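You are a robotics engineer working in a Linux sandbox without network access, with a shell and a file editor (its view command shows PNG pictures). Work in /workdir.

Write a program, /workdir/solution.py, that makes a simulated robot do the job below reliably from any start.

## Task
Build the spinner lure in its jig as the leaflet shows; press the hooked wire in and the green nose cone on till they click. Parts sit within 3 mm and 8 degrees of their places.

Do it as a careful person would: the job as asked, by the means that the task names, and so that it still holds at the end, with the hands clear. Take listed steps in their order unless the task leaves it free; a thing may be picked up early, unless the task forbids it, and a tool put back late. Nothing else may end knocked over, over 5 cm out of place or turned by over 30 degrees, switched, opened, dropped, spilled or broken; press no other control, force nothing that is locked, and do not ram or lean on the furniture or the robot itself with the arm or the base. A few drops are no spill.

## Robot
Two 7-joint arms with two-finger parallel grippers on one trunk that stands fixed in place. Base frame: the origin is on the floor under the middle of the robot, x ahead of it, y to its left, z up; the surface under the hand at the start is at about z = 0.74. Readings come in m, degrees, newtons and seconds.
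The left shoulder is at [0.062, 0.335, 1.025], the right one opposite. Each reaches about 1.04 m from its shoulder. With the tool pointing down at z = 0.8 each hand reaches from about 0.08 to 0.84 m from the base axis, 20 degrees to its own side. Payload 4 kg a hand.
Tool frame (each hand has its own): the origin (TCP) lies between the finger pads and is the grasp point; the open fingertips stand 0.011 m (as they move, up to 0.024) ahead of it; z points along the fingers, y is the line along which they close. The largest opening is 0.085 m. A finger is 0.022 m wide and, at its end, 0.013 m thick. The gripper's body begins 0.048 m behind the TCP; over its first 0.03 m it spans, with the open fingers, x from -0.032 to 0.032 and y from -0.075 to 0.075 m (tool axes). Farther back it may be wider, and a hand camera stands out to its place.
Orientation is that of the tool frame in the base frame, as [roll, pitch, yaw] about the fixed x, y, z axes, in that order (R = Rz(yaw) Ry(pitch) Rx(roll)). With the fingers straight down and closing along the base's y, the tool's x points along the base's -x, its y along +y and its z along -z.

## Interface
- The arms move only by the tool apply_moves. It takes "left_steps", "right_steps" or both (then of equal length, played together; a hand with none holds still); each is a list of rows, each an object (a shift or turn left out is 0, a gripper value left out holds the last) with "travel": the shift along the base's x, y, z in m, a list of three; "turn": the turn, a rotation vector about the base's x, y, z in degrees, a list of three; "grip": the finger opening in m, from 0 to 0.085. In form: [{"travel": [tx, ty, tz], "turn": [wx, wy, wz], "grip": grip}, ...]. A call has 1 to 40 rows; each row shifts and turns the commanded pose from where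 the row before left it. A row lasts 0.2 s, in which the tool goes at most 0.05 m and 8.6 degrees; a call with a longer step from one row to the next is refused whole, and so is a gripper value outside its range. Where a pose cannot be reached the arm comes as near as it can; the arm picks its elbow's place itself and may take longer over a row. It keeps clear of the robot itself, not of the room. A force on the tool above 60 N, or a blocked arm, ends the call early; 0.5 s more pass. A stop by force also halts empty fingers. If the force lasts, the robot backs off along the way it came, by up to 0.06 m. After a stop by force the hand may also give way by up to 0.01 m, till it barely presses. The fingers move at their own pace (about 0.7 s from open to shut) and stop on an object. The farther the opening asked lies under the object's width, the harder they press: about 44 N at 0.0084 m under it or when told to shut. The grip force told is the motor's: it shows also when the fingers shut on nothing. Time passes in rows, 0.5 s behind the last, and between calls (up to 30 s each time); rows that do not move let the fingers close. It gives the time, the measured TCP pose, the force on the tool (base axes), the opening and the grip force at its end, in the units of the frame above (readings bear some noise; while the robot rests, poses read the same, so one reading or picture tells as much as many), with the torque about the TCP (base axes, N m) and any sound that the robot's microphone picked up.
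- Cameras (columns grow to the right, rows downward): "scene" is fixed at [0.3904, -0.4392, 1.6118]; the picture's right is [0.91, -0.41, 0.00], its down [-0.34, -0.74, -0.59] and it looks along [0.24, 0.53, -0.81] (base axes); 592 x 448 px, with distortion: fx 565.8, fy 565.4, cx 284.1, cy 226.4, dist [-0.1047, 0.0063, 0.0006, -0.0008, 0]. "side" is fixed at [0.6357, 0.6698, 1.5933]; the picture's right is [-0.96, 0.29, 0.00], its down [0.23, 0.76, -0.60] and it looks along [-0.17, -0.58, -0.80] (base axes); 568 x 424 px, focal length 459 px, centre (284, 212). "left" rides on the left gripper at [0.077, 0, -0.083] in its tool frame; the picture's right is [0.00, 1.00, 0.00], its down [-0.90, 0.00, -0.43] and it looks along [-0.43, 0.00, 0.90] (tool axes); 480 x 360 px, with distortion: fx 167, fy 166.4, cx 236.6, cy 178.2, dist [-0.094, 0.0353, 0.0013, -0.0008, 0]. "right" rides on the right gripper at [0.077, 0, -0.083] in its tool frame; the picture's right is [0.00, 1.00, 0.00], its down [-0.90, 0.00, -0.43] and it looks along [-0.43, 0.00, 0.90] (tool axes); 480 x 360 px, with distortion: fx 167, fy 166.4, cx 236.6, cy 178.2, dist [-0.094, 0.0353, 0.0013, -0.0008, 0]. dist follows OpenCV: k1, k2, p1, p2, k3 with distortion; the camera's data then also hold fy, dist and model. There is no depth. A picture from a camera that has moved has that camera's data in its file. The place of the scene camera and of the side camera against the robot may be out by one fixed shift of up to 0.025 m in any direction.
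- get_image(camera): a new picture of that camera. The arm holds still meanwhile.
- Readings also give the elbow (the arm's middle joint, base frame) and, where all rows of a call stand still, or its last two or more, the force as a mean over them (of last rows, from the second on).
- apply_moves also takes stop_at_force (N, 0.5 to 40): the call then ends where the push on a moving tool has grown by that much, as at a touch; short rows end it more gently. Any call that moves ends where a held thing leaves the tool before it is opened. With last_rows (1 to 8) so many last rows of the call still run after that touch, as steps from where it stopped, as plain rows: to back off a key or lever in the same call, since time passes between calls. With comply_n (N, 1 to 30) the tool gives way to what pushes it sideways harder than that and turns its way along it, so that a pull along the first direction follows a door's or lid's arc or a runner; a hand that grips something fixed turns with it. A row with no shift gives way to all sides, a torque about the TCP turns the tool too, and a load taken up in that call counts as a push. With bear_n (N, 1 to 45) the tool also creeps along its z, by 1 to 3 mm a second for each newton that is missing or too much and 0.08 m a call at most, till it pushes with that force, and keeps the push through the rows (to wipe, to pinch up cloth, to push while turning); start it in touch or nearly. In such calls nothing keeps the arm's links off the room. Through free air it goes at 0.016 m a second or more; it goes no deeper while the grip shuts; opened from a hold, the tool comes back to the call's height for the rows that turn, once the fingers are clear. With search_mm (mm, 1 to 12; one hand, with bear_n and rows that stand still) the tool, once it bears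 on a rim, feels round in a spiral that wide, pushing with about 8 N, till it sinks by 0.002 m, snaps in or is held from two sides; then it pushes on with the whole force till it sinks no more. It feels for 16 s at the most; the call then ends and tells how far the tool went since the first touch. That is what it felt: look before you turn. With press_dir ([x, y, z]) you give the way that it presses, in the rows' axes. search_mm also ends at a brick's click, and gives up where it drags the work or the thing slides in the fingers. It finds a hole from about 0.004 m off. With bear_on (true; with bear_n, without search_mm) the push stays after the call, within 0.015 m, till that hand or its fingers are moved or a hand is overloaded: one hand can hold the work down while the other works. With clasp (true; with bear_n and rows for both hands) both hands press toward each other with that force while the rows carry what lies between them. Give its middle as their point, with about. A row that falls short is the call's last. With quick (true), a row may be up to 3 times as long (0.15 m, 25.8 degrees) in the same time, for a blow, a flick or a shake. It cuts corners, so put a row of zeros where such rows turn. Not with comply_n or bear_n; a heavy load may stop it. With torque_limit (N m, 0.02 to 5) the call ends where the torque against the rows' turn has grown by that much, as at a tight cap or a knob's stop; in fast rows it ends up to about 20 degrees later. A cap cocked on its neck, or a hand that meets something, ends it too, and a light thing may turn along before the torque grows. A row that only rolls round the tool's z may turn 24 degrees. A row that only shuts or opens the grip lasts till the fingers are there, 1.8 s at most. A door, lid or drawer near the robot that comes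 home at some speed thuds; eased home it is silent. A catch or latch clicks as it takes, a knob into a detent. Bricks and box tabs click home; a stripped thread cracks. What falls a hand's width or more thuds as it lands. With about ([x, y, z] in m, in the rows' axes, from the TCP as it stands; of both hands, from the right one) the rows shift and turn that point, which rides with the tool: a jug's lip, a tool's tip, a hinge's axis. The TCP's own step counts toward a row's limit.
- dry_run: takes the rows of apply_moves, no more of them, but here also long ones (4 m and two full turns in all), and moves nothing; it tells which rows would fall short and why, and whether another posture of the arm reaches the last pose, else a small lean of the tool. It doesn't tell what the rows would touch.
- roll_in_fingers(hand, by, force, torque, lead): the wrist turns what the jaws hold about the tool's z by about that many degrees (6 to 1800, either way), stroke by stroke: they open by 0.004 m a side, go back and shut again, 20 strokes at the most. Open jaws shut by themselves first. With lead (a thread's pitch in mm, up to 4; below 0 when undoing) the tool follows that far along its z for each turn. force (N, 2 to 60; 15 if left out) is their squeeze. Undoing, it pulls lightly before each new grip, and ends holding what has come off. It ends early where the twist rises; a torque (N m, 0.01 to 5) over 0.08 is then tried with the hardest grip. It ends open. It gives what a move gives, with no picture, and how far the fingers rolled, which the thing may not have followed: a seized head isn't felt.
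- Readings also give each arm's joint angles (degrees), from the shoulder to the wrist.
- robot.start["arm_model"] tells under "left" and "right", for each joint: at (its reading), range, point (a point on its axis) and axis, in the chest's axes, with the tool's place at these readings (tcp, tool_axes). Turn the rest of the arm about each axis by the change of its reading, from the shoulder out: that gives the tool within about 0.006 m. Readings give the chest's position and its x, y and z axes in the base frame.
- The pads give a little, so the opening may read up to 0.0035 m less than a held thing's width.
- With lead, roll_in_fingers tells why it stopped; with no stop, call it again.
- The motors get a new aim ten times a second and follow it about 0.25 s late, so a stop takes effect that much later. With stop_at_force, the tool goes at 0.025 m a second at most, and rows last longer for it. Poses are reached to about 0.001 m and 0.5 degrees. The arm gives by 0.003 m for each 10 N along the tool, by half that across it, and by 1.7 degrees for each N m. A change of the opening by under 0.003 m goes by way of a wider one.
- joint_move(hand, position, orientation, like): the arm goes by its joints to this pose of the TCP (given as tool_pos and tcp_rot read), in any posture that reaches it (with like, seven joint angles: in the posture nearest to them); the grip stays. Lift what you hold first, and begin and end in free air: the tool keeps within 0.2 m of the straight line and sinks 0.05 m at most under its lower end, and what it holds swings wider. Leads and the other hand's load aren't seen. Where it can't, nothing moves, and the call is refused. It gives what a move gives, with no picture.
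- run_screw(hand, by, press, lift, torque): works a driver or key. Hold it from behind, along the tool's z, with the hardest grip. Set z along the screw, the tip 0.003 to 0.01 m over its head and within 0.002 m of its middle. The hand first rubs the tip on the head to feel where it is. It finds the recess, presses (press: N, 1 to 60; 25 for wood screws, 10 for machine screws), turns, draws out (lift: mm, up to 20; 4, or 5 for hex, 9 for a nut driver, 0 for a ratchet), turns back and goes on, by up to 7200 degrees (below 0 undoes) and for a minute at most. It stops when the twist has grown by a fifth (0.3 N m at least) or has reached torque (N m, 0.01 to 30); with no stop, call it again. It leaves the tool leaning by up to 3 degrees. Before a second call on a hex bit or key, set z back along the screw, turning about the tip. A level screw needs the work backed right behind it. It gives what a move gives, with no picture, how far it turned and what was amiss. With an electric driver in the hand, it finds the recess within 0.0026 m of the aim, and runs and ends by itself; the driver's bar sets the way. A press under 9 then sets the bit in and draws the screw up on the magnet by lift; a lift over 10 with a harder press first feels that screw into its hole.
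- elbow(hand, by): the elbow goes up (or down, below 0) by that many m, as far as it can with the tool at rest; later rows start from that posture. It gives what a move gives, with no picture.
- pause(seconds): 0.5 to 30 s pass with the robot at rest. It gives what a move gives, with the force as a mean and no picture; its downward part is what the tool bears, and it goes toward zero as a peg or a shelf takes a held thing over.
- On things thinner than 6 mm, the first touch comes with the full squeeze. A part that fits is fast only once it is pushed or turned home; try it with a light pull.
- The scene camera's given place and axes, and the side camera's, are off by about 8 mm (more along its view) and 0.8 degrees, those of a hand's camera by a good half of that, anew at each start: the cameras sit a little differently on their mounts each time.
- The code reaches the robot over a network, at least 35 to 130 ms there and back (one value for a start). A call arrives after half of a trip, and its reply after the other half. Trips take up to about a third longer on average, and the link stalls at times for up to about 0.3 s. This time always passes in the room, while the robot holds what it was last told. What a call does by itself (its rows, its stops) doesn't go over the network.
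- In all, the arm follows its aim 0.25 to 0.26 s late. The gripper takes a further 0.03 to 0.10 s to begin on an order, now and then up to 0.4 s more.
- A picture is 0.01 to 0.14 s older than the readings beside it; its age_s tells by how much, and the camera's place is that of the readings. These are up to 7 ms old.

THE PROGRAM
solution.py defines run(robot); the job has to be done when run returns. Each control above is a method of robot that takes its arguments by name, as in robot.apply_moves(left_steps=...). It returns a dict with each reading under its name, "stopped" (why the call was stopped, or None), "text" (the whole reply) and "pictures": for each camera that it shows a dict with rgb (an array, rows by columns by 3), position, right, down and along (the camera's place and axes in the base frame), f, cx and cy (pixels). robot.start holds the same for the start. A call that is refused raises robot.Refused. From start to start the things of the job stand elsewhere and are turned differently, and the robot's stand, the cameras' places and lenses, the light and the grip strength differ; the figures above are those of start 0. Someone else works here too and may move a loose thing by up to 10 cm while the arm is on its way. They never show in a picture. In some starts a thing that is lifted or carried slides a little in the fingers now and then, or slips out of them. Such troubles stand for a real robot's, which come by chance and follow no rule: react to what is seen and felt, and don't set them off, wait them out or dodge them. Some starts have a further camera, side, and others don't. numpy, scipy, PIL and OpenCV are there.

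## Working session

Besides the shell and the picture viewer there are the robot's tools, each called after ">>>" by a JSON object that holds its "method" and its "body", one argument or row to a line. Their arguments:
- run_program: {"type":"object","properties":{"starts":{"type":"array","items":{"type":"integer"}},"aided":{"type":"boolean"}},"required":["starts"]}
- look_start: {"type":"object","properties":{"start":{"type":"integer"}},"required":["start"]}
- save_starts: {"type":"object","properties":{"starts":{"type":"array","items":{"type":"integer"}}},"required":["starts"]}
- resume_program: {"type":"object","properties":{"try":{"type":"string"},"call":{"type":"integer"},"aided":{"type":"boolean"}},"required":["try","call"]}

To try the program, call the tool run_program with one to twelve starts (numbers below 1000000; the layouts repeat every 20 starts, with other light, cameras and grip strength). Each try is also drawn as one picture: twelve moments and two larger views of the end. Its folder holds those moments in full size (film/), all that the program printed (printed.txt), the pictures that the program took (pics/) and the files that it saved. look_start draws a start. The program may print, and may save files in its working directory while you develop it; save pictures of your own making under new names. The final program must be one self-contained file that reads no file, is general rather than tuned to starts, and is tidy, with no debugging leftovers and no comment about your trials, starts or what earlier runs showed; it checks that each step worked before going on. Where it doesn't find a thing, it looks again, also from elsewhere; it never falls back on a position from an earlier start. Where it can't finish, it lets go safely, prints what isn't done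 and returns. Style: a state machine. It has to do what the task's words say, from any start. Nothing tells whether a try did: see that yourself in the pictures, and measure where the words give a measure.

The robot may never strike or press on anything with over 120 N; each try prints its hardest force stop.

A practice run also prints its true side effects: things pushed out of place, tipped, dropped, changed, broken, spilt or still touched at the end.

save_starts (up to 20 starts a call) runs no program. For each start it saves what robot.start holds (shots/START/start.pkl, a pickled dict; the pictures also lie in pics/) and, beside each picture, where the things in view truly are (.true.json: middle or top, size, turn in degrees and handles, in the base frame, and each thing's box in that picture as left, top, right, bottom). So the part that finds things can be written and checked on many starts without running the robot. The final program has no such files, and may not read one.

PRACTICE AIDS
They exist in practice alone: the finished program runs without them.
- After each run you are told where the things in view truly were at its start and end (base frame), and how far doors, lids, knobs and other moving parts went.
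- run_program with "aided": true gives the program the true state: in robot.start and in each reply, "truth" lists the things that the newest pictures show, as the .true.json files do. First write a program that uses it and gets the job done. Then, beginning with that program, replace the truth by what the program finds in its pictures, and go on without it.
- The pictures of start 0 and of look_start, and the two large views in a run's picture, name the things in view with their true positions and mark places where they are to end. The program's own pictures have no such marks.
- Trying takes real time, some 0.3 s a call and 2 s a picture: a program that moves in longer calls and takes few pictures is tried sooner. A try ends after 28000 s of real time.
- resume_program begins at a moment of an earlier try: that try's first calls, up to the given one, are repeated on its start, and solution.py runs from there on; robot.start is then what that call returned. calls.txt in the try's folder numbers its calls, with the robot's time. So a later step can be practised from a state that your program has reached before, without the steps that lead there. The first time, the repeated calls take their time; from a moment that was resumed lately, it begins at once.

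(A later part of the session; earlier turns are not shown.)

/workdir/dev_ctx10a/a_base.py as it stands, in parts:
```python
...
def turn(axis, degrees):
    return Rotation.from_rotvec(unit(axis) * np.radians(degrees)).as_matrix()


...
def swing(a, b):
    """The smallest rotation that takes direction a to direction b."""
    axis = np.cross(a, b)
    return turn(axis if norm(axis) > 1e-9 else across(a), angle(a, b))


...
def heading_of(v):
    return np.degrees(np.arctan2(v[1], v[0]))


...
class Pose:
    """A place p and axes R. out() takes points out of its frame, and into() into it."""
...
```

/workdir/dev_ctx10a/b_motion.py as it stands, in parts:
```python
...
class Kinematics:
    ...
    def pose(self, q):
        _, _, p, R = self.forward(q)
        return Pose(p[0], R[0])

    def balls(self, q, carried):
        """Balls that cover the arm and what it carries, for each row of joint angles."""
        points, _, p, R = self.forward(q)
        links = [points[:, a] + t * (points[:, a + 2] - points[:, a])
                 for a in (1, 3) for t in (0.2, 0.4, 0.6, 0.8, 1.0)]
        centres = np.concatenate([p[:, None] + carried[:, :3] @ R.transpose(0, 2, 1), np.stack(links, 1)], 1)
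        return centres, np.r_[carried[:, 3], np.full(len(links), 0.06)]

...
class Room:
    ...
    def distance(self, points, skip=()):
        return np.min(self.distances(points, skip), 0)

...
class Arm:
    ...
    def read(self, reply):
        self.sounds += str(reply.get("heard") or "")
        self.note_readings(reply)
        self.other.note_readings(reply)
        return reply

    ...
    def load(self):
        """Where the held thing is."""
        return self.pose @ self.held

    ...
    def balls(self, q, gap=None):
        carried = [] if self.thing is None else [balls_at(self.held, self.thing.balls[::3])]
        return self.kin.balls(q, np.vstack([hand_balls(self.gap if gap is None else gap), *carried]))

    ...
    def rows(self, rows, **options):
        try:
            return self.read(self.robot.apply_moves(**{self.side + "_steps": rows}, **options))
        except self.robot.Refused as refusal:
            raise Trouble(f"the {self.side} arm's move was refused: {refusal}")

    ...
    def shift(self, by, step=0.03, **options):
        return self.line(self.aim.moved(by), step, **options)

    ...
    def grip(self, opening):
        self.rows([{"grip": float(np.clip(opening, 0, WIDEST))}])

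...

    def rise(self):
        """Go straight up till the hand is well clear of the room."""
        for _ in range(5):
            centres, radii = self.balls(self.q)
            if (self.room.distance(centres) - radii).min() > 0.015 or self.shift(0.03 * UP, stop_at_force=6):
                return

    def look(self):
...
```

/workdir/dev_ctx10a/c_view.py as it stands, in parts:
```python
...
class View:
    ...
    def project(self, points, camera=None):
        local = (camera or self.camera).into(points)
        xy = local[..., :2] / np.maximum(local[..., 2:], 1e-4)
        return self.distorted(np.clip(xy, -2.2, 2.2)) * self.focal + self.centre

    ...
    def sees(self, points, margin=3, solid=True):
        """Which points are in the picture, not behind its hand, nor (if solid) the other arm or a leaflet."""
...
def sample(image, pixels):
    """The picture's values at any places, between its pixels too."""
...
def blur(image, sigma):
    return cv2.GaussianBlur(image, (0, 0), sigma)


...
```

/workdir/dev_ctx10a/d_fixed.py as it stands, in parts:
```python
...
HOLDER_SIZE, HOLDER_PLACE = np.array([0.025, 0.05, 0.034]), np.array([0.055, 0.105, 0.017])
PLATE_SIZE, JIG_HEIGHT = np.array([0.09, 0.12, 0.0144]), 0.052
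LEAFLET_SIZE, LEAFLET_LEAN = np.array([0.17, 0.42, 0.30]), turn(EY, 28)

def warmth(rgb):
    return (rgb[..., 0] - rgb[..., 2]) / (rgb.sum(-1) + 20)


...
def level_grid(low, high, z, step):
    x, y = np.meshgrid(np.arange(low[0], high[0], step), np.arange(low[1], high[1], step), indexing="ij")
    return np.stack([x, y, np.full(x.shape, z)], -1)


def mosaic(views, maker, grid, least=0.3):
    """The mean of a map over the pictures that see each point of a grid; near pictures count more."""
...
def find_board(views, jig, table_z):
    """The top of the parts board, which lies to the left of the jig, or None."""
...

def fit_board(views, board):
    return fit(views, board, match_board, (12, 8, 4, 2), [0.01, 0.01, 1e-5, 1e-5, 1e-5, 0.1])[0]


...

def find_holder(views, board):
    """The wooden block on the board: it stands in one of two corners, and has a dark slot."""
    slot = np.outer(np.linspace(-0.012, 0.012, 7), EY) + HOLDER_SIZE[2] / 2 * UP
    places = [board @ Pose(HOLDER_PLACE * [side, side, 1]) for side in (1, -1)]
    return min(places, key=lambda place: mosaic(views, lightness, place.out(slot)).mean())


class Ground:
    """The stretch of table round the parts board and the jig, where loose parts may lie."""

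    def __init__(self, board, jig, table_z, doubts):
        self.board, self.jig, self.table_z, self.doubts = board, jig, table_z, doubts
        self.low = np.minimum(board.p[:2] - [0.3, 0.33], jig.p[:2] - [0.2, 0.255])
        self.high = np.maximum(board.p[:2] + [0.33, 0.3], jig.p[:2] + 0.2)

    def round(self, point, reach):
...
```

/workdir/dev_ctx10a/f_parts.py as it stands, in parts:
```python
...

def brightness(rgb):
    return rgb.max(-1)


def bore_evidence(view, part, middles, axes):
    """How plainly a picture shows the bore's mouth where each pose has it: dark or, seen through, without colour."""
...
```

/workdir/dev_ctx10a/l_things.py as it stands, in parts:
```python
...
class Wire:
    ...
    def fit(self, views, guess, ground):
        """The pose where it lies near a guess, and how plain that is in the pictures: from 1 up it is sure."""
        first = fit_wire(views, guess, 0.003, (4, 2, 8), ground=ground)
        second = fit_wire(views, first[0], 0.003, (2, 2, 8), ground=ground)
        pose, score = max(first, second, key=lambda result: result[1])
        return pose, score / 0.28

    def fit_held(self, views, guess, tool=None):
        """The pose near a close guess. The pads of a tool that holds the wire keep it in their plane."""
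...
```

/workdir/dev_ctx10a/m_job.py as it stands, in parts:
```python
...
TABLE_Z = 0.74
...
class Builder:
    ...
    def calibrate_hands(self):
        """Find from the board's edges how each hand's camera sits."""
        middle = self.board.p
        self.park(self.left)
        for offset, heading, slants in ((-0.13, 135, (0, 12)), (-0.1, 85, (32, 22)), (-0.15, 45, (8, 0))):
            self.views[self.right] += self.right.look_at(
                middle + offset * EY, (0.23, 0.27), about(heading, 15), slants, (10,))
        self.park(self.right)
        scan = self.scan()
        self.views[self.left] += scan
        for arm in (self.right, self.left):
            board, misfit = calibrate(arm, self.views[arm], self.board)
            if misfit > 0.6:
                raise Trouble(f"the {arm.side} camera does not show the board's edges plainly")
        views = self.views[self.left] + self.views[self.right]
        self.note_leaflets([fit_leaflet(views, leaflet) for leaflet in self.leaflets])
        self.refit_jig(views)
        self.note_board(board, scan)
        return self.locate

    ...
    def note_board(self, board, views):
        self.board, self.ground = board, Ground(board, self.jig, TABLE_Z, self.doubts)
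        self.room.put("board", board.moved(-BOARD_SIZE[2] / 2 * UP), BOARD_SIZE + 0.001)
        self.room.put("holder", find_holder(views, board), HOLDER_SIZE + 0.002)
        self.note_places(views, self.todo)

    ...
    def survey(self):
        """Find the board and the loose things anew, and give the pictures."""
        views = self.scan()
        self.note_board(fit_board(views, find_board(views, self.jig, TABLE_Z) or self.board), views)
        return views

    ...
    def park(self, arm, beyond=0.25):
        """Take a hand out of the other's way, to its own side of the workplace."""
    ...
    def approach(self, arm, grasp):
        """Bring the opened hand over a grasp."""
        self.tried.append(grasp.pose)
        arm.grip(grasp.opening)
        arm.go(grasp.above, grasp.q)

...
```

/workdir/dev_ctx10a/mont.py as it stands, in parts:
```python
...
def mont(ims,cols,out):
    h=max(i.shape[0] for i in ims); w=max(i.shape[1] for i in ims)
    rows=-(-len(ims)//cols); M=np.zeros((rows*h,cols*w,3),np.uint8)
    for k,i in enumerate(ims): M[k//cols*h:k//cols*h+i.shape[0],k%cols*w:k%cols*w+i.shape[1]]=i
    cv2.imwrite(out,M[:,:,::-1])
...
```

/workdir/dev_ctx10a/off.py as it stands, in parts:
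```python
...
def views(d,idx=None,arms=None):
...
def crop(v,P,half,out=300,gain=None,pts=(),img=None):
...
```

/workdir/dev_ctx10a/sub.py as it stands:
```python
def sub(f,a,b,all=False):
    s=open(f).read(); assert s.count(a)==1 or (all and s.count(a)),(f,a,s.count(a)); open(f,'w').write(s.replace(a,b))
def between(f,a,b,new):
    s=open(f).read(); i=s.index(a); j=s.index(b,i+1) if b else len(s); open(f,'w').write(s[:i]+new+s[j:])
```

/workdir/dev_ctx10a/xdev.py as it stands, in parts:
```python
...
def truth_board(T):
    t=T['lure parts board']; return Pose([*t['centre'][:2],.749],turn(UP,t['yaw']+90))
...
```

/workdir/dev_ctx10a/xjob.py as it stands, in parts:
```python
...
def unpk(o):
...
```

```bash
cd /workdir/runs; grep -h "holder" 03[2567]_start*/log.txt | awk '{$1=$1};1' | cut -c1-110 | sort | uniq | head -50; ls | grep -E "start(11|31|51|71|91|111|131|151|171)$"; cat ../dev/xdev.py | head -120; cat ../dev/off.py
```

```text
board [ 0.2 -0.3 0. ] -0.4 holder [0.056 0.104 0.017] [7, 5]
board [-0. 0.1 0. ] -0.0 holder [0.055 0.105 0.017] [7, 5]
board [-0. 0.1 0. ] 0.1 holder [0.055 0.105 0.017] [7, 5]
board [-0. 0.2 0. ] 0.0 holder [0.055 0.105 0.017] [7, 5]
board [-0. 0.4 0. ] 0.1 holder [0.055 0.105 0.017] [7, 5]
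board [-0. 0.5 0. ] 0.1 holder [0.055 0.106 0.017] [7, 5]
board [-0.1 0.1 0. ] -0.1 holder [0.055 0.105 0.017] [7, 5]
board [-0.1 0.1 0. ] 0.0 holder [0.055 0.105 0.017] [7, 5]
board [-0.1 0.2 0. ] 0.0 holder [0.055 0.105 0.017] [7, 5]
board [-0.1 0.2 0. ] 0.1 holder [0.055 0.105 0.017] [7, 5]
board [-0.1 0.3 0. ] 0.0 holder [0.055 0.105 0.017] [7, 5]
board [-0.1 0.3 0. ] 0.1 holder [0.055 0.105 0.017] [7, 5]
board [-0.1 0.4 0. ] -0.1 holder [0.055 0.105 0.017] [7, 5]
board [-0.1 0.7 0. ] -0.3 holder [0.055 0.105 0.017] [7, 5]
board [-0.2 -0.2 0. ] 0.1 holder [0.055 0.105 0.017] [7, 5]
board [-0.2 0. 0. ] 0.1 holder [0.055 0.105 0.017] [7, 5]
board [-0.2 0.1 0. ] 0.0 holder [0.055 0.105 0.017] [7, 5]
board [-0.2 0.2 0. ] -0.1 holder [0.055 0.105 0.017] [7, 5]
board [-0.2 0.2 0. ] 0.0 holder [0.055 0.105 0.017] [7, 5]
board [-0.2 0.2 0. ] 0.1 holder [0.055 0.105 0.017] [7, 5]
board [-0.2 0.3 0. ] -0.2 holder [0.055 0.105 0.017] [7, 5]
board [-0.2 0.4 0. ] -0.0 holder [0.055 0.105 0.017] [7, 5]
board [-0.3 -0. 0. ] 0.4 holder [0.054 0.105 0.017] [7, 5]
board [-0.3 0.1 0. ] -0.0 holder [0.055 0.105 0.017] [7, 5]
board [-0.3 0.1 0. ] -0.2 holder [0.055 0.105 0.017] [7, 5]
board [-0.3 0.3 0. ] -0.1 holder [0.055 0.105 0.017] [7, 5]
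board [-0.3 0.4 0. ] -0.1 holder [0.055 0.105 0.017] [7, 5]
board [-0.4 -0.4 0. ] -0.2 holder [0.055 0.104 0.017] [7, 5]
board [-0.5 0.2 0. ] -0.2 holder [0.055 0.105 0.017] [7, 5]
board [0. 0.1 0. ] 0.1 holder [0.055 0.105 0.017] [7, 5]
board [0.1 0. 0. ] 0.0 holder [0.055 0.105 0.017] [7, 5]
board [0.1 0.2 0. ] -0.0 holder [0.055 0.105 0.017] [7, 5]
board [0.1 0.2 0. ] -0.1 holder [0.055 0.105 0.017] [7, 5]
board [0.1 0.2 0. ] 0.0 holder [0.055 0.105 0.017] [7, 5]
board [0.1 0.4 0. ] 0.1 holder [0.055 0.105 0.017] [7, 5]
board [0.1 0.5 0. ] -0.4 holder [0.056 0.105 0.017] [7, 5]
board [0.2 0.2 0. ] -0.1 holder [0.055 0.105 0.017] [7, 5]
board [0.2 0.3 0. ] 0.1 holder [0.055 0.105 0.017] [7, 5]
board [0.2 0.3 0. ] 0.4 holder [0.054 0.106 0.017] [6, 5]
board [0.2 0.7 0. ] -0.5 holder [0.056 0.105 0.017] [7, 5]
board [0.3 0.4 0. ] 0.0 holder [0.055 0.105 0.017] [6, 5]
board [0.4 0.3 0. ] 0.0 holder [0.055 0.105 0.017] [6, 5]
board [0.8 0. 0. ] 0.4 holder [0.055 0.105 0.017] [6, 5]
006_start11
007_start31
021_start51
024_start51
025_start51
026_start51
027_start51
027_start91
030_start111
031_start111
033_start131
035_start151
037_start171
038_start171
039_start171
040_start171
import pickle, os, time as _time
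np.set_printoptions(precision=4, suppress=True, linewidth=200)
class Spy:
    "records calls, pictures and truth"
    def __init__(s, robot, verbose=False):
        s._r = robot; s.start = robot.start; s.Refused = robot.Refused; s.truth = {}; s.n = 0; s.verbose = verbose; s.tag=''
        s._t(robot.start); s.last = robot.start; s.wall={}; s.calls=0
    def _t(s, o):
        for t in o.get('truth', []) or []: s.truth[t['name']] = t
    def __getattr__(s, name):
        f = getattr(s._r, name)
        def g(**k):
            t0=_time.time()
            try: o = f(**k)
            except s.Refused as e: log('    REFUSED',name,k.get('hand'),str(e)[:100]); raise
            s.calls+=1; s._t(o); w=s.wall.setdefault(name,[0,0]); w[0]+=1; w[1]+=_time.time()-t0
            if 'left_tool_pos' in o: s.last = o
            if 'search_mm' in k: s.felt=(o['stopped'] or '')[:110],o.get('heard')
            if name == 'get_image':
                p = dict(o['pictures'][k['camera']]); p['cam'] = k['camera']; p['tag'] = s.tag
                p['read'] = {a: v for a, v in s.last.items() if a not in ('pictures', 'arm_model', 'text', 'truth')}
                p['truth'] = dict(s.truth)
                pickle.dump(p, open('p%03d.pkl' % s.n, 'wb')); s.n += 1
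            return o
        return g
def setup(robot):
    spy = Spy(robot); room = Room(0.74)
    L, R = Arm(spy, 'left', room), Arm(spy, 'right', room); L.other, R.other = R, L
    return spy, room, L, R
def truth_room(spy, room):
    T = spy.truth
    if 'lure leaflet' in T:
        t = T['lure leaflet']; f = level(t['yaw'] + 90); b = np.array([*t['centre'][:2], 0.74]) - f * 0.0965
        Rl = turn(UP, t['yaw'] + 90) @ turn(EY, 28)
        room.put('leaflet', Pose(b + Rl @ [0.1, 0, 0.15], Rl), [0.2, 0.44, 0.32])
    t = T['lure jig']; room.put('jig', Pose(t['centre'], turn(UP, t['yaw'])), t['size'])
    t = T['lure parts board']; b = Pose([*t['centre'][:2], 0.7445], turn(UP, t['yaw'])); room.put('board', b, [.32,.22,.009])
    room.put('holder', b @ Pose([-.105,.055,.02]), [.05,.025,.04])
def eye_pose(target, dist, heading, tilt, off=0):
    R = leaning(heading, tilt)
    d = R @ LENS.R @ np.array([0, -np.sin(np.radians(off)), np.cos(np.radians(off))])
    return Pose(np.array(target) - d * dist - R @ LENS.p, R)
def log(*a):
    with open('log.txt','a') as f: print(*a,file=f)
def best_view(a,target,dist,headings,tilts,off=5):
    C=[]
    for hd in headings:
        for t in tilts:
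            P=eye_pose(target,dist,hd,t,off); q,c=a.posture(P,near=a.q,margin=0.012)
            if q is not None: C.append((c,hd,t,P,q))
    if not C: log('no view',target,headings,tilts); return None
    c,hd,t,P,q=min(C,key=lambda z:z[0]); a.go(P,q); log(a.side,a.robot.tag,hd,t,'%.1f'%c,np.round(q),a.reply['time']); return a.look()
def truth_wire(t):
    s=level(t['yaw']); d=level(t['yaw']-90)*np.sin(np.radians(t['tilt']))+UP*np.cos(np.radians(t['tilt']))
    R=frame(d,s); return Pose(np.array(t['centre'])-R@[.011,0,.027],R)
def wire_error(W,t):
    return '%s dir %.1f tilt %.1f roll %.0f'%(np.round((W.out([.011,0,.027])-t['centre'])*1000,1),(heading_of(W.x)-t['yaw']+180)%360-180,angle(W.z,UP)-t['tilt'],np.degrees(np.arcsin(W.x[2])))
def truth_board(T):
    t=T['lure parts board']; return Pose([*t['centre'][:2],.749],turn(UP,t['yaw']+90))
NAMES=['lure skirt','brass lure body','red bead','lure propeller','yellow bead','nose cone']
def truth_balls(T,skip=()):
    B=[]
    for n in NAMES:
        if n in skip or n not in T: continue
        t=T[n]; c=np.array(t['centre'])
        if 'prop' in n: B+=[[*(c+level(t['yaw'])*u),.0075] for u in (-.021,-.01,0,.01,.021)]
        else: B+=[[*(c+UP*u),t['size'][0]/2] for u in np.array([-1,1])*max(0,t['size'][2]-t['size'][0])/2]
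    return np.array(B)
def state(a,what):
    r=a.reply; log('%-14s t %.1f'%(what,r['time']),a.side[0],'p',np.round(a.pose.p*1000,1),'aim-p',np.round((a.aim.p-a.pose.p)*1000,1),'F',a.force,'T',r[a.side+'_wrist_torque'],'gap %.1f'%(a.gap*1000),r[a.side+'_grasp_force'],r['stopped'] or '',{k:v for k,v in r.items() if not k.startswith(('left','right','chest')) and k not in('text','time','stopped','truth','pictures')} or '')
def prelude(robot):
    spy, room, L, R = setup(robot)
    spy.tag='start'; VL,VR=[L.look()],[R.look()]
    truth_room(spy, room); room.put('parts',Pose([.5,.1,.74]),[.7,.8,.07])
    B = np.array(spy.truth['lure parts board']['centre']); B[2]=0.745
    spy.tag='rcal'
    if L.pose.p[1]<B[1]+0.2: L.go(Pose([0.38,B[1]+0.25,1.08],L.pose.R))
    VR+=[best_view(R,B+[0,-.13,0],.24,[150,120],[15,5],10),best_view(R,B+[0,-.10,0],.22,[90,75],[50,45],10),best_view(R,B+[0,-.15,0],.22,[30,45,60],[25,15],10)]
    R.go(Pose([0.36,B[1]-0.62,0.98],leaning(70,20)))
    truth_room(spy, room)
    spy.tag='survey'
    for dy in (0.13,0.0,-0.15): VL.append(best_view(L,B+[0,dy,0],.26,[-90,-80,-100],[25,20],18))
    VL+=[best_view(L,B+[0,-.08,0],.26,[-20,-30],[45,35,25,15],10),best_view(L,B+[0,.08,0],.24,[30,10,-10],[10,0,20],15)]
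    VL,VR=[v for v in VL if v],[v for v in VR if v]
    calibrate(R,VR,truth_board(spy.truth)); top,_=calibrate(L,VL,truth_board(spy.truth))
    return spy,room,L,R,VL,Ground(top,.74)
def resumed(robot,run):
    s=pickle.load(open('/workdir/runs/007_start22/start.pkl','rb')) if not os.path.exists('/workdir/runs/%s/start.pkl'%run) else pickle.load(open('/workdir/runs/%s/start.pkl'%run,'rb'))
    log([k for k in robot.start])
    r=robot.pause(seconds=.5); st=dict(s); st.update(r); st['truth']=s['truth']+list(r.get('truth') or []); robot.start=st
    spy,room,L,R=setup(robot); C=pickle.load(open('/workdir/runs/%s/lens.pkl'%run,'rb')); pickle.dump(C,open('lens.pkl','wb'))
    L.lens,R.lens=Pose(*C['left']),Pose(*C['right']); L.look(); R.look()
    truth_room(spy, room); room.put('parts',Pose([.5,.1,.74]),[.7,.8,.07])
    return spy,room,L,R
BYNAME=dict(zip(NAMES,PARTS))
def truth_part(T,n):
    t=T[n]; c=np.array(t['centre'])
    if n=='nose cone' and t['tilt']<10: c=c-.003*UP
    return c
def part_error(P,T,n):
    return '%s tilt %.0f/%d'%(np.round((P.p-truth_part(T,n))*1000,1),angle(P.z,UP),T[n]['tilt'])
def truth_jig(T):
    t=T['lure jig']; return Pose([*t['centre'][:2],.792],turn(UP,t['yaw']+90))
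def truth_leaflet(T):
    t=T['lure leaflet']; return Pose(np.array([*t['centre'][:2],.74])-level(t['yaw']+90)*.0965,turn(UP,t['yaw']+90))
def flat_error(P,Q):
    return 'None' if P is None else '%s %.1f'%(np.round(Q.into(P.p)*1000,1),(heading_of(P.x)-heading_of(Q.x)+90)%180-90)
def leaflet_box(room,name,P):
    room.put(name,P@Pose(LEAFLET_LEAN@(LEAFLET_SIZE*[.5,0,.5]),LEAFLET_LEAN),LEAFLET_SIZE+.012); room.screens[name]=room.boxes[name]
def prop_error(P,T):
    t=T['lure propeller']; return '%s yaw %.0f tilt %.0f/%d'%(np.round((P.p-t['centre'])*1000,1),(heading_of(P.x)-t['yaw']+90)%180-90,angle(P.z,UP),t['tilt'])
import pickle,glob,os,sys,time; sys.path.insert(0,"/workdir/dev")
from mont import mont
import mont as M
for f in sorted(glob.glob('/workdir/dev/[a-w]_*.py'))+['/workdir/dev/xdev.py']: exec(compile(open(f).read(),f,'exec'))
class FakeArm:
    def __init__(s,side): s.side=side; s.lens=LENS; s.other=s; s.oth=None; s.room=Room(.74)
    def shape(s): return s.oth
def read_pose(r,o): return Pose(r[o+'_tool_pos'],Rotation.from_euler('xyz',r[o+'_tcp_rot'],degrees=True).as_matrix())
def views(d,idx=None,arms=None):
    d=sorted(glob.glob('/workdir/runs/'+d+'*'))[0]
    arms=arms or {s:FakeArm(s) for s in ('left','right')}; out=[]
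    fs=sorted(glob.glob(d+'/p[0-9]*.pkl'))
    for i,f in enumerate(fs):
        if idx is not None and i not in idx: continue
        p=pickle.load(open(f,'rb')); a=arms.get(p['cam'])
        if a is not None:
            r=p['read']; a.pose=Pose(r[a.side+'_tool_pos'],Rotation.from_euler('xyz',r[a.side+'_tcp_rot'],degrees=True).as_matrix()); a.gap=r[a.side+'_finger_gap']
            o='left' if a.side=='right' else 'right'; hb=hand_balls(r[o+'_finger_gap']); mi,ha=finger_boxes(r[o+'_finger_gap']); a.oth=(balls_at(read_pose(r,o),hb[4:]),[(read_pose(r,o)@Pose(m),ha+.0012) for m in mi])
        v=View(p,a); v.tag=p['tag']; v.truth=p['truth']; v.cam=p['cam']; v.read=p['read']; v.i=i; v.age=p.get('age_s'); out.append(v)
    return out
def crop(v,P,half,out=300,gain=None,pts=(),img=None):
    "half in metres round P"
    uv=v.project(np.array(P,float)); hp=half*v.focal[0]/max(v.camera.into(np.array(P,float))[2],0.02)
    s=out/(2*hp); A=np.array([[s,0,out/2-s*uv[0]],[0,s,out/2-s*uv[1]]])
    im=cv2.warpAffine(v.rgb if img is None else img,A,(out,out),flags=cv2.INTER_CUBIC)
    if gain is None: gain=150/max(np.percentile(v.rgb.max(-1),70),30)
    im=np.ascontiguousarray(np.clip(im*gain,0,255).astype(np.uint8))
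    if im.ndim==2: im=np.dstack([im]*3).copy()
    for k,Q in enumerate(pts):
        Q=np.atleast_2d(Q); q=v.project(Q) if Q.shape[1]==3 else Q
        for a in q*s+A[:,2]:
            if np.all(np.abs(a)<1e4): cv2.circle(im,(int(a[0]*16),int(a[1]*16)),12,[(255,0,255),(0,255,255),(0,255,0),(255,255,0)][k%4],-1,cv2.LINE_AA,4)
    return im
def data(d):
    "views of a run, with lenses calibrated on the board (cached)"
    V=views(d); p=sorted(glob.glob('/workdir/runs/'+d+'*'))[0]+'/lens.pkl'
    if os.path.exists(p): C=pickle.load(open(p,'rb'))
    else:
        C={}; t=V[-1].truth['lure parts board']
        for s in ('left','right'):
            W=[v for v in V if v.cam==s and v.tag in('start','rcal','survey')]
            top,mad=calibrate(W[0].arm,W,Pose([*t['centre'][:2],.749],turn(UP,t['yaw']+90)))
            C[s]=(W[0].arm.lens.p,W[0].arm.lens.R); print(d,s,'mad %.3f'%mad)
        pickle.dump(C,open(p,'wb'))
    for v in V:
        if v.arm:
            v.arm.lens=Pose(*C[v.cam])
            if 'lure leaflet' in V[-1].truth and not v.arm.room.screens: leaflet_box(v.arm.room,'leaflet',truth_leaflet(V[-1].truth))
    return V
RUNS=[os.path.basename(d) for d in sorted(glob.glob('/workdir/runs/007*'))]
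import json
def shot(n):
    s=pickle.load(open('/workdir/shots/%d/start.pkl'%n,'rb')); T={}
    for f in glob.glob('/workdir/shots/%d/pics/*.true.json'%n):
        for t in json.load(open(f))['things']: T[t['name']]=t
    class Rb: start=s
    room=Room(.74); L,R=Arm(Rb,'left',room),Arm(Rb,'right',room); L.other,R.other=R,L
    L.view,R.view=View(s['pictures']['left'],L),View(s['pictures']['right'],R)
    return s,T,room,L,R
exec(open('/workdir/dev/xjob.py').read())
def job(d):
    "views of a Builder run with its lenses and room"
    V=views(d); dd=sorted(glob.glob('/workdir/runs/'+d+'*'))[0]; S=pickle.load(open(sorted(glob.glob(dd+'/s0*.pkl'))[-1],'rb'))
    for v in V:
        v.arm.lens=unpk(S['arms'][v.cam=='right'])['lens']; v.arm.room.boxes,v.arm.room.screens=unpk(S['room'])
    return V
def snap(d,c): return pickle.load(open(sorted(glob.glob('/workdir/runs/'+d+'*'))[0]+'/s%04d.pkl'%c,'rb'))
class FakeRobot:
    class Refused(Exception): pass
    def __init__(s,start): s.start=start; s.r=dict(start); s.r['stopped']=None; s.moves=[]
    def joint_move(s,hand,position,like,orientation):
        print('   jm',hand,np.round(position,3),np.round(like)); s.r=dict(s.r); s.r[hand+'_tool_pos']=position; s.r[hand+'_tcp_rot']=orientation; s.r[hand+'_joint angles']=like; return s.r
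    def apply_moves(s,**k): print('   rows',k); return s.r
    def get_image(s,camera): return s.start
def builder(d,c,read=None):
    "a Builder at snapshot c of a run, with the arms at the readings given"
    dd=sorted(glob.glob('/workdir/runs/'+d+'*'))[0]; s=pickle.load(open(dd+'/start.pkl','rb')); S=snap(d,c)
    if read is None and 'read' in S: read=S['read']
    b=Builder(FakeRobot({**s,**(read or {})})); b.__dict__.update(unpk(S['b'])); b.room.boxes,b.room.screens=unpk(S['room'])
    if b.ground: b.ground.board,b.ground.jig,b.ground.doubts=b.board,b.jig,b.doubts
    for a,A in zip(b.arms,S['arms']):
        a.__dict__.update(unpk(A)); g=a.gap; a.gap=WIDEST; a.open_view=View(s['pictures'][a.side],a); a.gap=g
    return b,S['truth']
```

```bash
cd /workdir/runs; cat 037_start171/log.txt | cut -c1-170 | sed -n 60,110p
```

```text
  at [-0.1  0.4 -0.5] tilt 0/5 pick
pick:red bead c230 p52 t414 cpu28
  grasp l cost 0.0 open 34/18 head -135 tilt 38 [-7.1  0.  19.7]
  gap 17.6 [ 0.1  0.2 -0.6]
thread:red bead c242 p53 t430 cpu29
  !! the left arm was stopped: stopped (left hand): the held thing left the tool; the commanded pose is now the measured one
recover:red bead c244 p53 t434 cpu29
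locate:red bead c246 p53 t440 cpu29
  places(5) red  [-0.7  0.3  1.5] tilt 0/5 | prop [-0.1  0.1  1.6] yaw 0 tilt 9/0 | yell [-1.8  1.4  3.1] tilt 40/180 | nose [-2.5 -1.3  1.3] tilt 110/98 yaw -53
  at [-0.7  0.3  1.5] tilt 0/5 locate
locate:red bead c261 p60 t465 cpu34
  places(5) red  [-0.8  0.5  1.5] tilt 0/5 | prop [ 0.6  0.6 -0.2] yaw 0 tilt 5/0 | yell [-1.1  0.8  2.1] tilt 0/180 | nose [-2.8 -1.4  0.9] tilt 107/98 yaw -33
  at [-0.8  0.5  1.5] tilt 0/5 locate
locate:red bead c279 p67 t501 cpu39
  places(5) red  [-0.7  0.5  1.4] tilt 0/5 | prop [0.5 0.8 0.3] yaw -0 tilt 2/0 | yell [-1.   1.   2.1] tilt 0/180 | nose [-2.7 -1.7  0.7] tilt 99/98 yaw -15
  at [-0.3  0.3  0.3] tilt 0/5 pick
pick:red bead c297 p74 t536 cpu45
  grasp l cost 0.0 open 34/18 head -120 tilt 38 [-6.5 -0.  19.1]
  gap 17.9 [0.1 0.7 0.2]
thread:red bead c310 p75 t560 cpu45
  shaft 3 [ 0.6 -0.3 -0. ] dir 2.2 tilt 0.0 roll 0
  load(3) [ 0.3  0.8 -0.4] tilt 0/14 moved [ 3.7  0.1 -3.8] [ 0. -0. -0.] gap 17.9
    felt [ 410.9 -200.9  930.5] [ 0.9 -2.   0.1] ('stopped in row 1 (left hand): it sank and bears again, or is held from two sides; the commanded pose is now th', None)
slide_down:red bead c327 p78 t583 cpu46
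    l stop  short 43.3 F [ 0.2 -0.8  0.8] load [ 411.  -201.   930.4] 
    l stop  short 43.3 F [-1.1 -0.5  0.4] load [ 411.  -201.   930.4] 
    l stop  short 43.2 F [ 0.1 -2.1  0.8] load [ 411.  -200.9  930.3] 
check:red bead c333 p78 t589 cpu46
  seated [ 0.2  0.1 -0.4] tilt 0/0 False [-0.3 -0.4  0.2]
  TRUE [0.41, -0.202, 0.886] 107.0 0 jig [0.41, -0.215] -90.0
next_thing:red bead c335 p80 t589 cpu46
locate:propeller c336 p80 t592 cpu46
  at [0.2 0.3 0. ] yaw -0 tilt 0/0 pick
pick:propeller c343 p82 t602 cpu48
  grasp l cost 0.0 open 28/12 head 37 tilt 38 [-7.3 -0.  20. ]
  gap 12.1 [0.3 0.  1.6]
thread:propeller c352 p83 t622 cpu48
  shaft 3 [ 0.5 -1.2 -0. ] dir 2.2 tilt 0.0 roll 0
  load(3) [-0.4  0.9  0.4] yaw -1 tilt 0/0 moved [-1.1  0.8 -1.3] [ 0.  0. -0.] gap 12.1
    felt [ 410.  -201.   900.3] [1.1 0.  0.5] ('stopped in row 1 (left hand): it sank and bears again, or is held from two sides; the commanded pose is now th', None)
slide_down:propeller c374 p86 t660 cpu49
check:propeller c377 p86 t663 cpu49
  seated [-0.  -1.1 -0.6] yaw -1 tilt 0/0 skew -1.6 true 90.0 [-0.2  0.5 -0.6]
check_blades:propeller c379 p88 t663 cpu50
  seated [ 0.2 -0.  -1.4] yaw 1 tilt 0/0 skew 0.4 true 90.0 [-1.2  0.7 -1.4]
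  TRUE [0.411, -0.202, 0.9] 90.0 0 jig [0.41, -0.215] -90.0
next_thing:propeller c383 p90 t667 cpu51
locate:yellow bead c384 p90 t671 cpu51
  places(5) yell [0.3 0.4 1.1] tilt 0/180 | nose [-3.2 -1.6  1.6] tilt 106/98 yaw -28
  at [-0.2 -0.1  0.5] tilt 0/180 pick
pick:yellow bead c406 p97 t711 cpu54
```

```bash
cd /workdir/runs; for r in 027_start91 031_start111 033_start131 035_start151; do echo == $r; grep -A6 "^pick:red" $r/log.txt | cut -c1-150 | head -16; done; for r in 038_start171 039_start171 040_start171; do echo == $r; cut -c1-200 $r/log.txt | head -30; done
```

```text
== 027_start91
pick:red bead c215 p40 t416 cpu46
  grasp l cost 0.0 open 34/18 head -135 tilt 38 [-7.1  0.  19.7]
  gap 17.8 [-0.2  1.3 -0.9]
thread:red bead c229 p41 t434 cpu47
  shaft 3 [-0.4 -0.3  0. ] dir -0.8 tilt 0.0 roll 0
  load(3) [-0.5  0.4  0.1] tilt 0/2 moved [-0.4 -0.1 -0.5] [ 0. -0. -0.] gap 17.8
    felt [ 410.5 -201.8  885.7] [-2.6 -0.2  2.1] ('stopped in row 1 (left hand): it sank and bears again, or is held from two sides; the commanded pos
== 031_start111
== 033_start131
== 035_start151
pick:red bead c203 p39 t373 cpu19
  grasp l cost 0.0 open 34/18 head -135 tilt 38 [-7.1  0.  19.7]
  gap 17.3 [-0.8  0.3  0.1]
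thread:red bead c215 p40 t389 cpu19
  !! the left arm was stopped: stopped (left hand): the held thing left the tool; the commanded pose is now the measured one
recover:red bead c216 p40 t391 cpu19
locate:red bead c218 p40 t396 cpu19
--
pick:red bead c238 p49 t432 cpu25
  grasp l cost 0.0 open 34/18 head -120 tilt 38 [-7.1 -0.  19.7]
  gap 17.4 [-0.3 -0.6  0.8]
thread:red bead c247 p50 t449 cpu25
  shaft 3 [-0.2 -0.3  0. ] dir 1.1 tilt 0.0 roll -0
  load(3) [-0.6  0.4  0.5] tilt 0/0 moved [ 1.1  0.3 -0.1] [-0.  0.  0.] gap 17.4
    felt [ 410.1 -202.2  886.2] [-0.4  0.5  0.6] ('stopped in row 1 (left hand): it sank and bears again, or is held from two sides; the commanded pos
== 038_start171
== 039_start171
== 040_start171cut: 038_start171/log.txt: No such file or directory
cut: 039_start171/log.txt: No such file or directory
cut: 040_start171/log.txt: No such file or directory
```

```bash
cd /workdir/dev; cat > /tmp/ed1.py <<'EOF'
exec(open('/workdir/dev/sub.py').read())
# fix 1
sub('b_motion.py','''    def rise(self):
        """Go straight up till the hand is well clear of the room."""
        for _ in range(5):
            centres, radii = self.balls(self.q)
            if (self.room.distance(centres) - radii).min() > 0.015 or self.shift(0.03 * UP, stop_at_force=6):
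                return
''','''    def rise(self, margin=0.015, gaps=(None,)):
        """Go straight up till the hand is clear of the room, as it is or at some other openings."""
        for _ in range(5):
            shapes = [self.balls(self.q, gap) for gap in gaps]
            free = min((self.room.distance(centres) - radii).min() for centres, radii in shapes)
            if free > margin or self.shift(0.03 * UP, stop_at_force=6):
                return

    def prepare(self, opening):
        """Bring the empty fingers to an opening, where they have the room for it."""
        self.rise(0.003, np.linspace(self.gap, opening, 4))
        self.grip(opening)

    def pull(self):
        """The mean downward force on the resting tool."""
        self.rows([{}] * 3)
        return -self.force[2]
''')
sub('m_job.py','''        self.tried.append(grasp.pose)
        arm.grip(grasp.opening)
''','''        self.tried.append(grasp.pose)
        arm.prepare(grasp.opening)
''')
sub('m_job.py','''        self.park(self.left)
        right.grip(0)
''','''        self.park(self.left)
        right.prepare(0)
''')
sub('l_things.py','''        pose, score = max(first, second, key=lambda result: result[1])
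        return pose, score / 0.28
''','''        pose, score = max(first, second, key=lambda result: result[1])
        sunk = max(ground.table_z + WIRE_RADIUS - pose.out(WIRE_TIP * UP)[2], 0)
        return Pose(pose.p, swing(pose.z, WIRE_TIP * pose.z + sunk * UP) @ pose.R), score / 0.28
''')
# fix 3
between('d_fixed.py','def find_holder(','class Ground','''def facing_holder(views, board):
    """The board's frame, turned so that the wooden block with its dark slot is in its right corner."""
    slot = HOLDER_PLACE + np.outer(np.linspace(-0.012, 0.012, 7), EY) + HOLDER_SIZE[2] / 2 * UP
    return min(half_turns(board), key=lambda board: mosaic(views, brightness, board.out(slot), 0.01).mean())


''')
sub('d_fixed.py','''def warmth(rgb):''','''def brightness(rgb):
    return rgb.max(-1)


def warmth(rgb):''')
sub('f_parts.py','''def brightness(rgb):
    return rgb.max(-1)


''','')
sub('d_fixed.py','''def fit_board(views, board):''','''def half_turns(board):
    return board, Pose(board.p, turn(UP, 180) @ board.R)


def fit_board(views, board):''')
sub('d_fixed.py','''PLATE_SIZE, JIG_HEIGHT =''','''PINS = np.array([(-65, -115, 2.5), (-60, -40, 2.5), (-70, 40, 2.5), (-60, 115, 2.5), (60, -110, 2.5), (60, -20, 2.5)]) * MM
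PLATE_SIZE, JIG_HEIGHT =''')
sub('m_job.py','''        self.note_board(board, scan)
''','''        self.note_board(facing_holder(scan, board), scan)
''')
sub('m_job.py','''find_holder(views, board), HOLDER_SIZE''','''board @ Pose(HOLDER_PLACE), HOLDER_SIZE''')
sub('m_job.py','''        self.note_board(fit_board(views, find_board(views, self.jig, TABLE_Z) or self.board), views)
''','''        board = fit_board(views, find_board(views, self.jig, TABLE_Z) or self.board)
        self.note_board(max(half_turns(board), key=lambda board: board.x @ self.board.x), views)
''')
EOF
python3 /tmp/ed1.py; cat > /tmp/t1.py <<'EOF'
exec(open('/workdir/dev/off.py').read())
for d in sorted(glob.glob('/workdir/runs/03[567]_start*')):
    d=os.path.basename(d)
    dd='/workdir/runs/'+d
    fs=sorted(glob.glob(dd+'/s0*.pkl'))
    if len(fs)<3: continue
    S=pickle.load(open(fs[2],'rb')); n=S['n']
    V=views(d,range(n-5,n))
    for v in V:
        v.arm.lens=unpk(S['arms'][v.cam=='right'])['lens']; v.arm.room.boxes,v.arm.room.screens=unpk(S['room'])
    B=truth_board(S['truth'])
    slot = HOLDER_PLACE + np.outer(np.linspace(-0.012, 0.012, 7), EY) + HOLDER_SIZE[2] / 2 * UP
    print(d,'%.0f'%heading_of(B.x),[ '%.0f'%mosaic(V,brightness,b.out(slot),0.01).mean() for b in half_turns(B)], ['%.2f'%mosaic(V,lambda r:r[...,0]*0+1,b.out(slot),0.01).mean() for b in half_turns(B)])
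EOF
python3 /tmp/t1.py
```

```text
035_start140 0 ['120', '134'] ['0.98', '0.98']
035_start141 7 ['103', '137'] ['1.00', '1.00']
035_start142 0 ['106', '117'] ['1.00', '1.00']
035_start143 2 ['112', '132'] ['1.00', '1.00']
035_start144 0 ['102', '139'] ['1.00', '1.00']
035_start145 0 ['97', '123'] ['1.00', '1.00']
035_start146 0 ['133', '157'] ['1.00', '1.00']
035_start147 0 ['110', '139'] ['1.00', '1.00']
035_start148 0 ['123', '145'] ['1.00', '1.00']
035_start149 0 ['156', '164'] ['1.00', '1.00']
035_start150 0 ['123', '144'] ['1.00', '1.00']
035_start151 0 ['97', '125'] ['1.00', '1.00']
036_start152 -2 ['111', '127'] ['1.00', '1.00']
036_start153 0 ['87', '127'] ['1.00', '1.00']
036_start154 0 ['126', '143'] ['1.00', '1.00']
036_start155 0 ['132', '137'] ['1.00', '1.00']
036_start156 0 ['115', '134'] ['1.00', '1.00']
036_start159 0 ['115', '138'] ['1.00', '1.00']
036_start160 0 ['105', '132'] ['1.00', '1.00']
036_start161 7 ['102', '141'] ['1.00', '1.00']
036_start162 0 ['128', '136'] ['1.00', '1.00']
036_start163 2 ['170', '200'] ['1.00', '1.00']
036_start164 0 ['114', '139'] ['1.00', '1.00']
036_start178 0 ['112', '149'] ['1.00', '1.00']
037_start165 0 ['103', '114'] ['1.00', '1.00']
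037_start166 0 ['131', '154'] ['1.00', '1.00']
037_start167 0 ['114', '139'] ['1.00', '1.00']
037_start168 0 ['115', '136'] ['1.00', '1.00']
037_start169 0 ['145', '164'] ['1.00', '1.00']
037_start170 0 ['105', '128'] ['1.00', '1.00']
037_start171 0 ['155', '178'] ['1.00', '1.00']
037_start172 -2 ['109', '128'] ['1.00', '1.00']
037_start173 0 ['118', '144'] ['1.00', '1.00']
037_start174 0 ['103', '124'] ['1.00', '1.00']
037_start175 0 ['129', '141'] ['1.00', '1.00']
037_start176 0 ['106', '115'] ['1.00', '1.00']
```

```bash
cd /workdir/dev; cat > /tmp/t1.py <<'EOF'
exec(open('/workdir/dev/off.py').read())
ims=[]
for d in sorted(glob.glob('/workdir/runs/03[567]_start*'))[::3]:
    d=os.path.basename(d)
    dd='/workdir/runs/'+d
    fs=sorted(glob.glob(dd+'/s0*.pkl'))
    if len(fs)<3: continue
    S=pickle.load(open(fs[2],'rb')); n=S['n']
    V=views(d,range(n-5,n))
    for v in V:
        v.arm.lens=unpk(S['arms'][v.cam=='right'])['lens']; v.arm.room.boxes,v.arm.room.screens=unpk(S['room'])
    B=truth_board(S['truth'])
    for b in half_turns(B):
        g=b.out(HOLDER_PLACE+level_grid((-.025,-.035),(.025,.035),HOLDER_SIZE[2]/2,.0005))
        m=mosaic(V,brightness,g,0.01)
        ims.append(np.dstack([np.clip(m*1.3,0,255).astype(np.uint8)]*3))
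mont(ims,6,'/tmp/a.png')
EOF
python3 /tmp/t1.py
```

```text
(no output)
```

View /tmp/a.png

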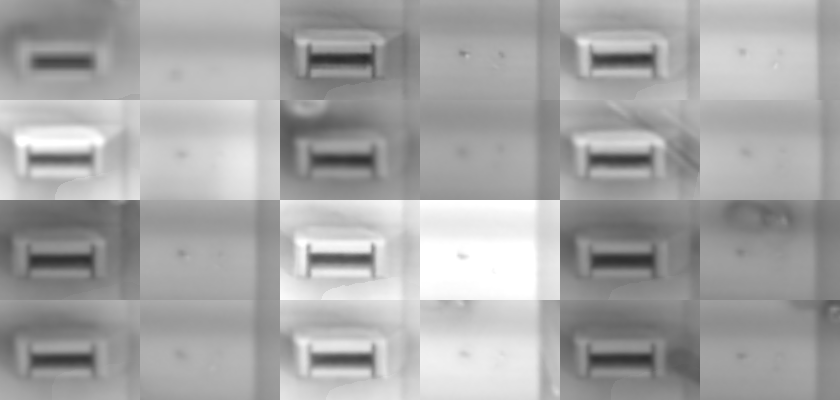

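```bash
cd /workdir/dev; cat > /tmp/t1.py <<'EOF'
exec(open('/workdir/dev/off.py').read())
ims=[]
for d in ['035_start143','036_start152','037_start168']:
    dd='/workdir/runs/'+d
    fs=sorted(glob.glob(dd+'/s0*.pkl'))
    S=pickle.load(open(fs[2],'rb')); n=S['n']
    V=views(d,range(n-5,n+3))
    for v in V:
        v.arm.lens=unpk(S['arms'][v.cam=='right'])['lens']; v.arm.room.boxes,v.arm.room.screens=unpk(S['room'])
    B=truth_board(S['truth'])
    for h in (.022,.026,.030,.034,.038):
        res=[]
        for v in V:
            g=B.out(level_grid((.035,.07),(.085,.135),h,.0005))
            if not v.sees(g,3).all(): continue
            m=sample(v.map(brightness),v.project(g))
            k=cv2.blur(m,(56,8)); r,c=np.unravel_index(k[8:-8,30:-30].argmin(),k[8:-8,30:-30].shape)
            res.append((35+(r+8)*.5,70+(c+30)*.5))
        print(d,h,res)
    for v in V:
        c=B.out([.06,.1,.03])
        if v.sees(c[None])[0]:
            box=np.array([[x,y,z] for x in(.05,.07) for y in(.0775,.1225) for z in (0,.03)])
            ims.append(crop(v,c,.045,260,pts=[B.out(box)]))
mont(ims[:12],4,'/tmp/a.png')
EOF
python3 /tmp/t1.py
```

```text
035_start143 0.022 [(np.float64(62.5), np.float64(95.5)), (np.float64(65.0), np.float64(109.5)), (np.float64(62.5), np.float64(102.0))]
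035_start143 0.026 [(np.float64(61.5), np.float64(97.5)), (np.float64(63.5), np.float64(106.0)), (np.float64(61.5), np.float64(101.5))]
035_start143 0.03 [(np.float64(60.5), np.float64(99.5)), (np.float64(61.5), np.float64(103.0)), (np.float64(60.5), np.float64(101.5))]
035_start143 0.034 [(np.float64(59.5), np.float64(101.0)), (np.float64(59.5), np.float64(100.0)), (np.float64(59.5), np.float64(101.0))]
035_start143 0.038 [(np.float64(59.0), np.float64(102.5)), (np.float64(57.5), np.float64(97.0)), (np.float64(59.0), np.float64(100.5))]
036_start152 0.022 [(np.float64(64.0), np.float64(97.0)), (np.float64(62.5), np.float64(103.5)), (np.float64(65.5), np.float64(111.0)), (np.float64(63.0), np.float64(102.5))]
036_start152 0.026 [(np.float64(62.5), np.float64(99.0)), (np.float64(61.5), np.float64(102.5)), (np.float64(64.0), np.float64(108.0)), (np.float64(62.0), np.float64(102.0))]
036_start152 0.03 [(np.float64(61.5), np.float64(100.5)), (np.float64(60.5), np.float64(102.0)), (np.float64(62.0), np.float64(104.5)), (np.float64(61.0), np.float64(102.0))]
036_start152 0.034 [(np.float64(60.5), np.float64(102.5)), (np.float64(60.0), np.float64(101.5)), (np.float64(60.0), np.float64(101.5)), (np.float64(60.0), np.float64(101.5))]
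036_start152 0.038 [(np.float64(59.0), np.float64(104.0)), (np.float64(59.0), np.float64(101.0)), (np.float64(58.5), np.float64(99.0)), (np.float64(59.0), np.float64(101.0))]
037_start168 0.022 [(np.float64(63.5), np.float64(96.0)), (np.float64(66.0), np.float64(109.5)), (np.float64(63.5), np.float64(101.5))]
037_start168 0.026 [(np.float64(62.5), np.float64(98.0)), (np.float64(64.0), np.float64(106.5)), (np.float64(62.5), np.float64(101.0))]
037_start168 0.03 [(np.float64(61.5), np.float64(100.0)), (np.float64(62.0), np.float64(103.5)), (np.float64(61.0), np.float64(101.0))]
037_start168 0.034 [(np.float64(60.5), np.float64(102.0)), (np.float64(60.0), np.float64(101.0)), (np.float64(60.0), np.float64(101.0))]
037_start168 0.038 [(np.float64(59.0), np.float64(103.5)), (np.float64(58.0), np.float64(98.5)), (np.float64(58.5), np.float64(100.5))]
```

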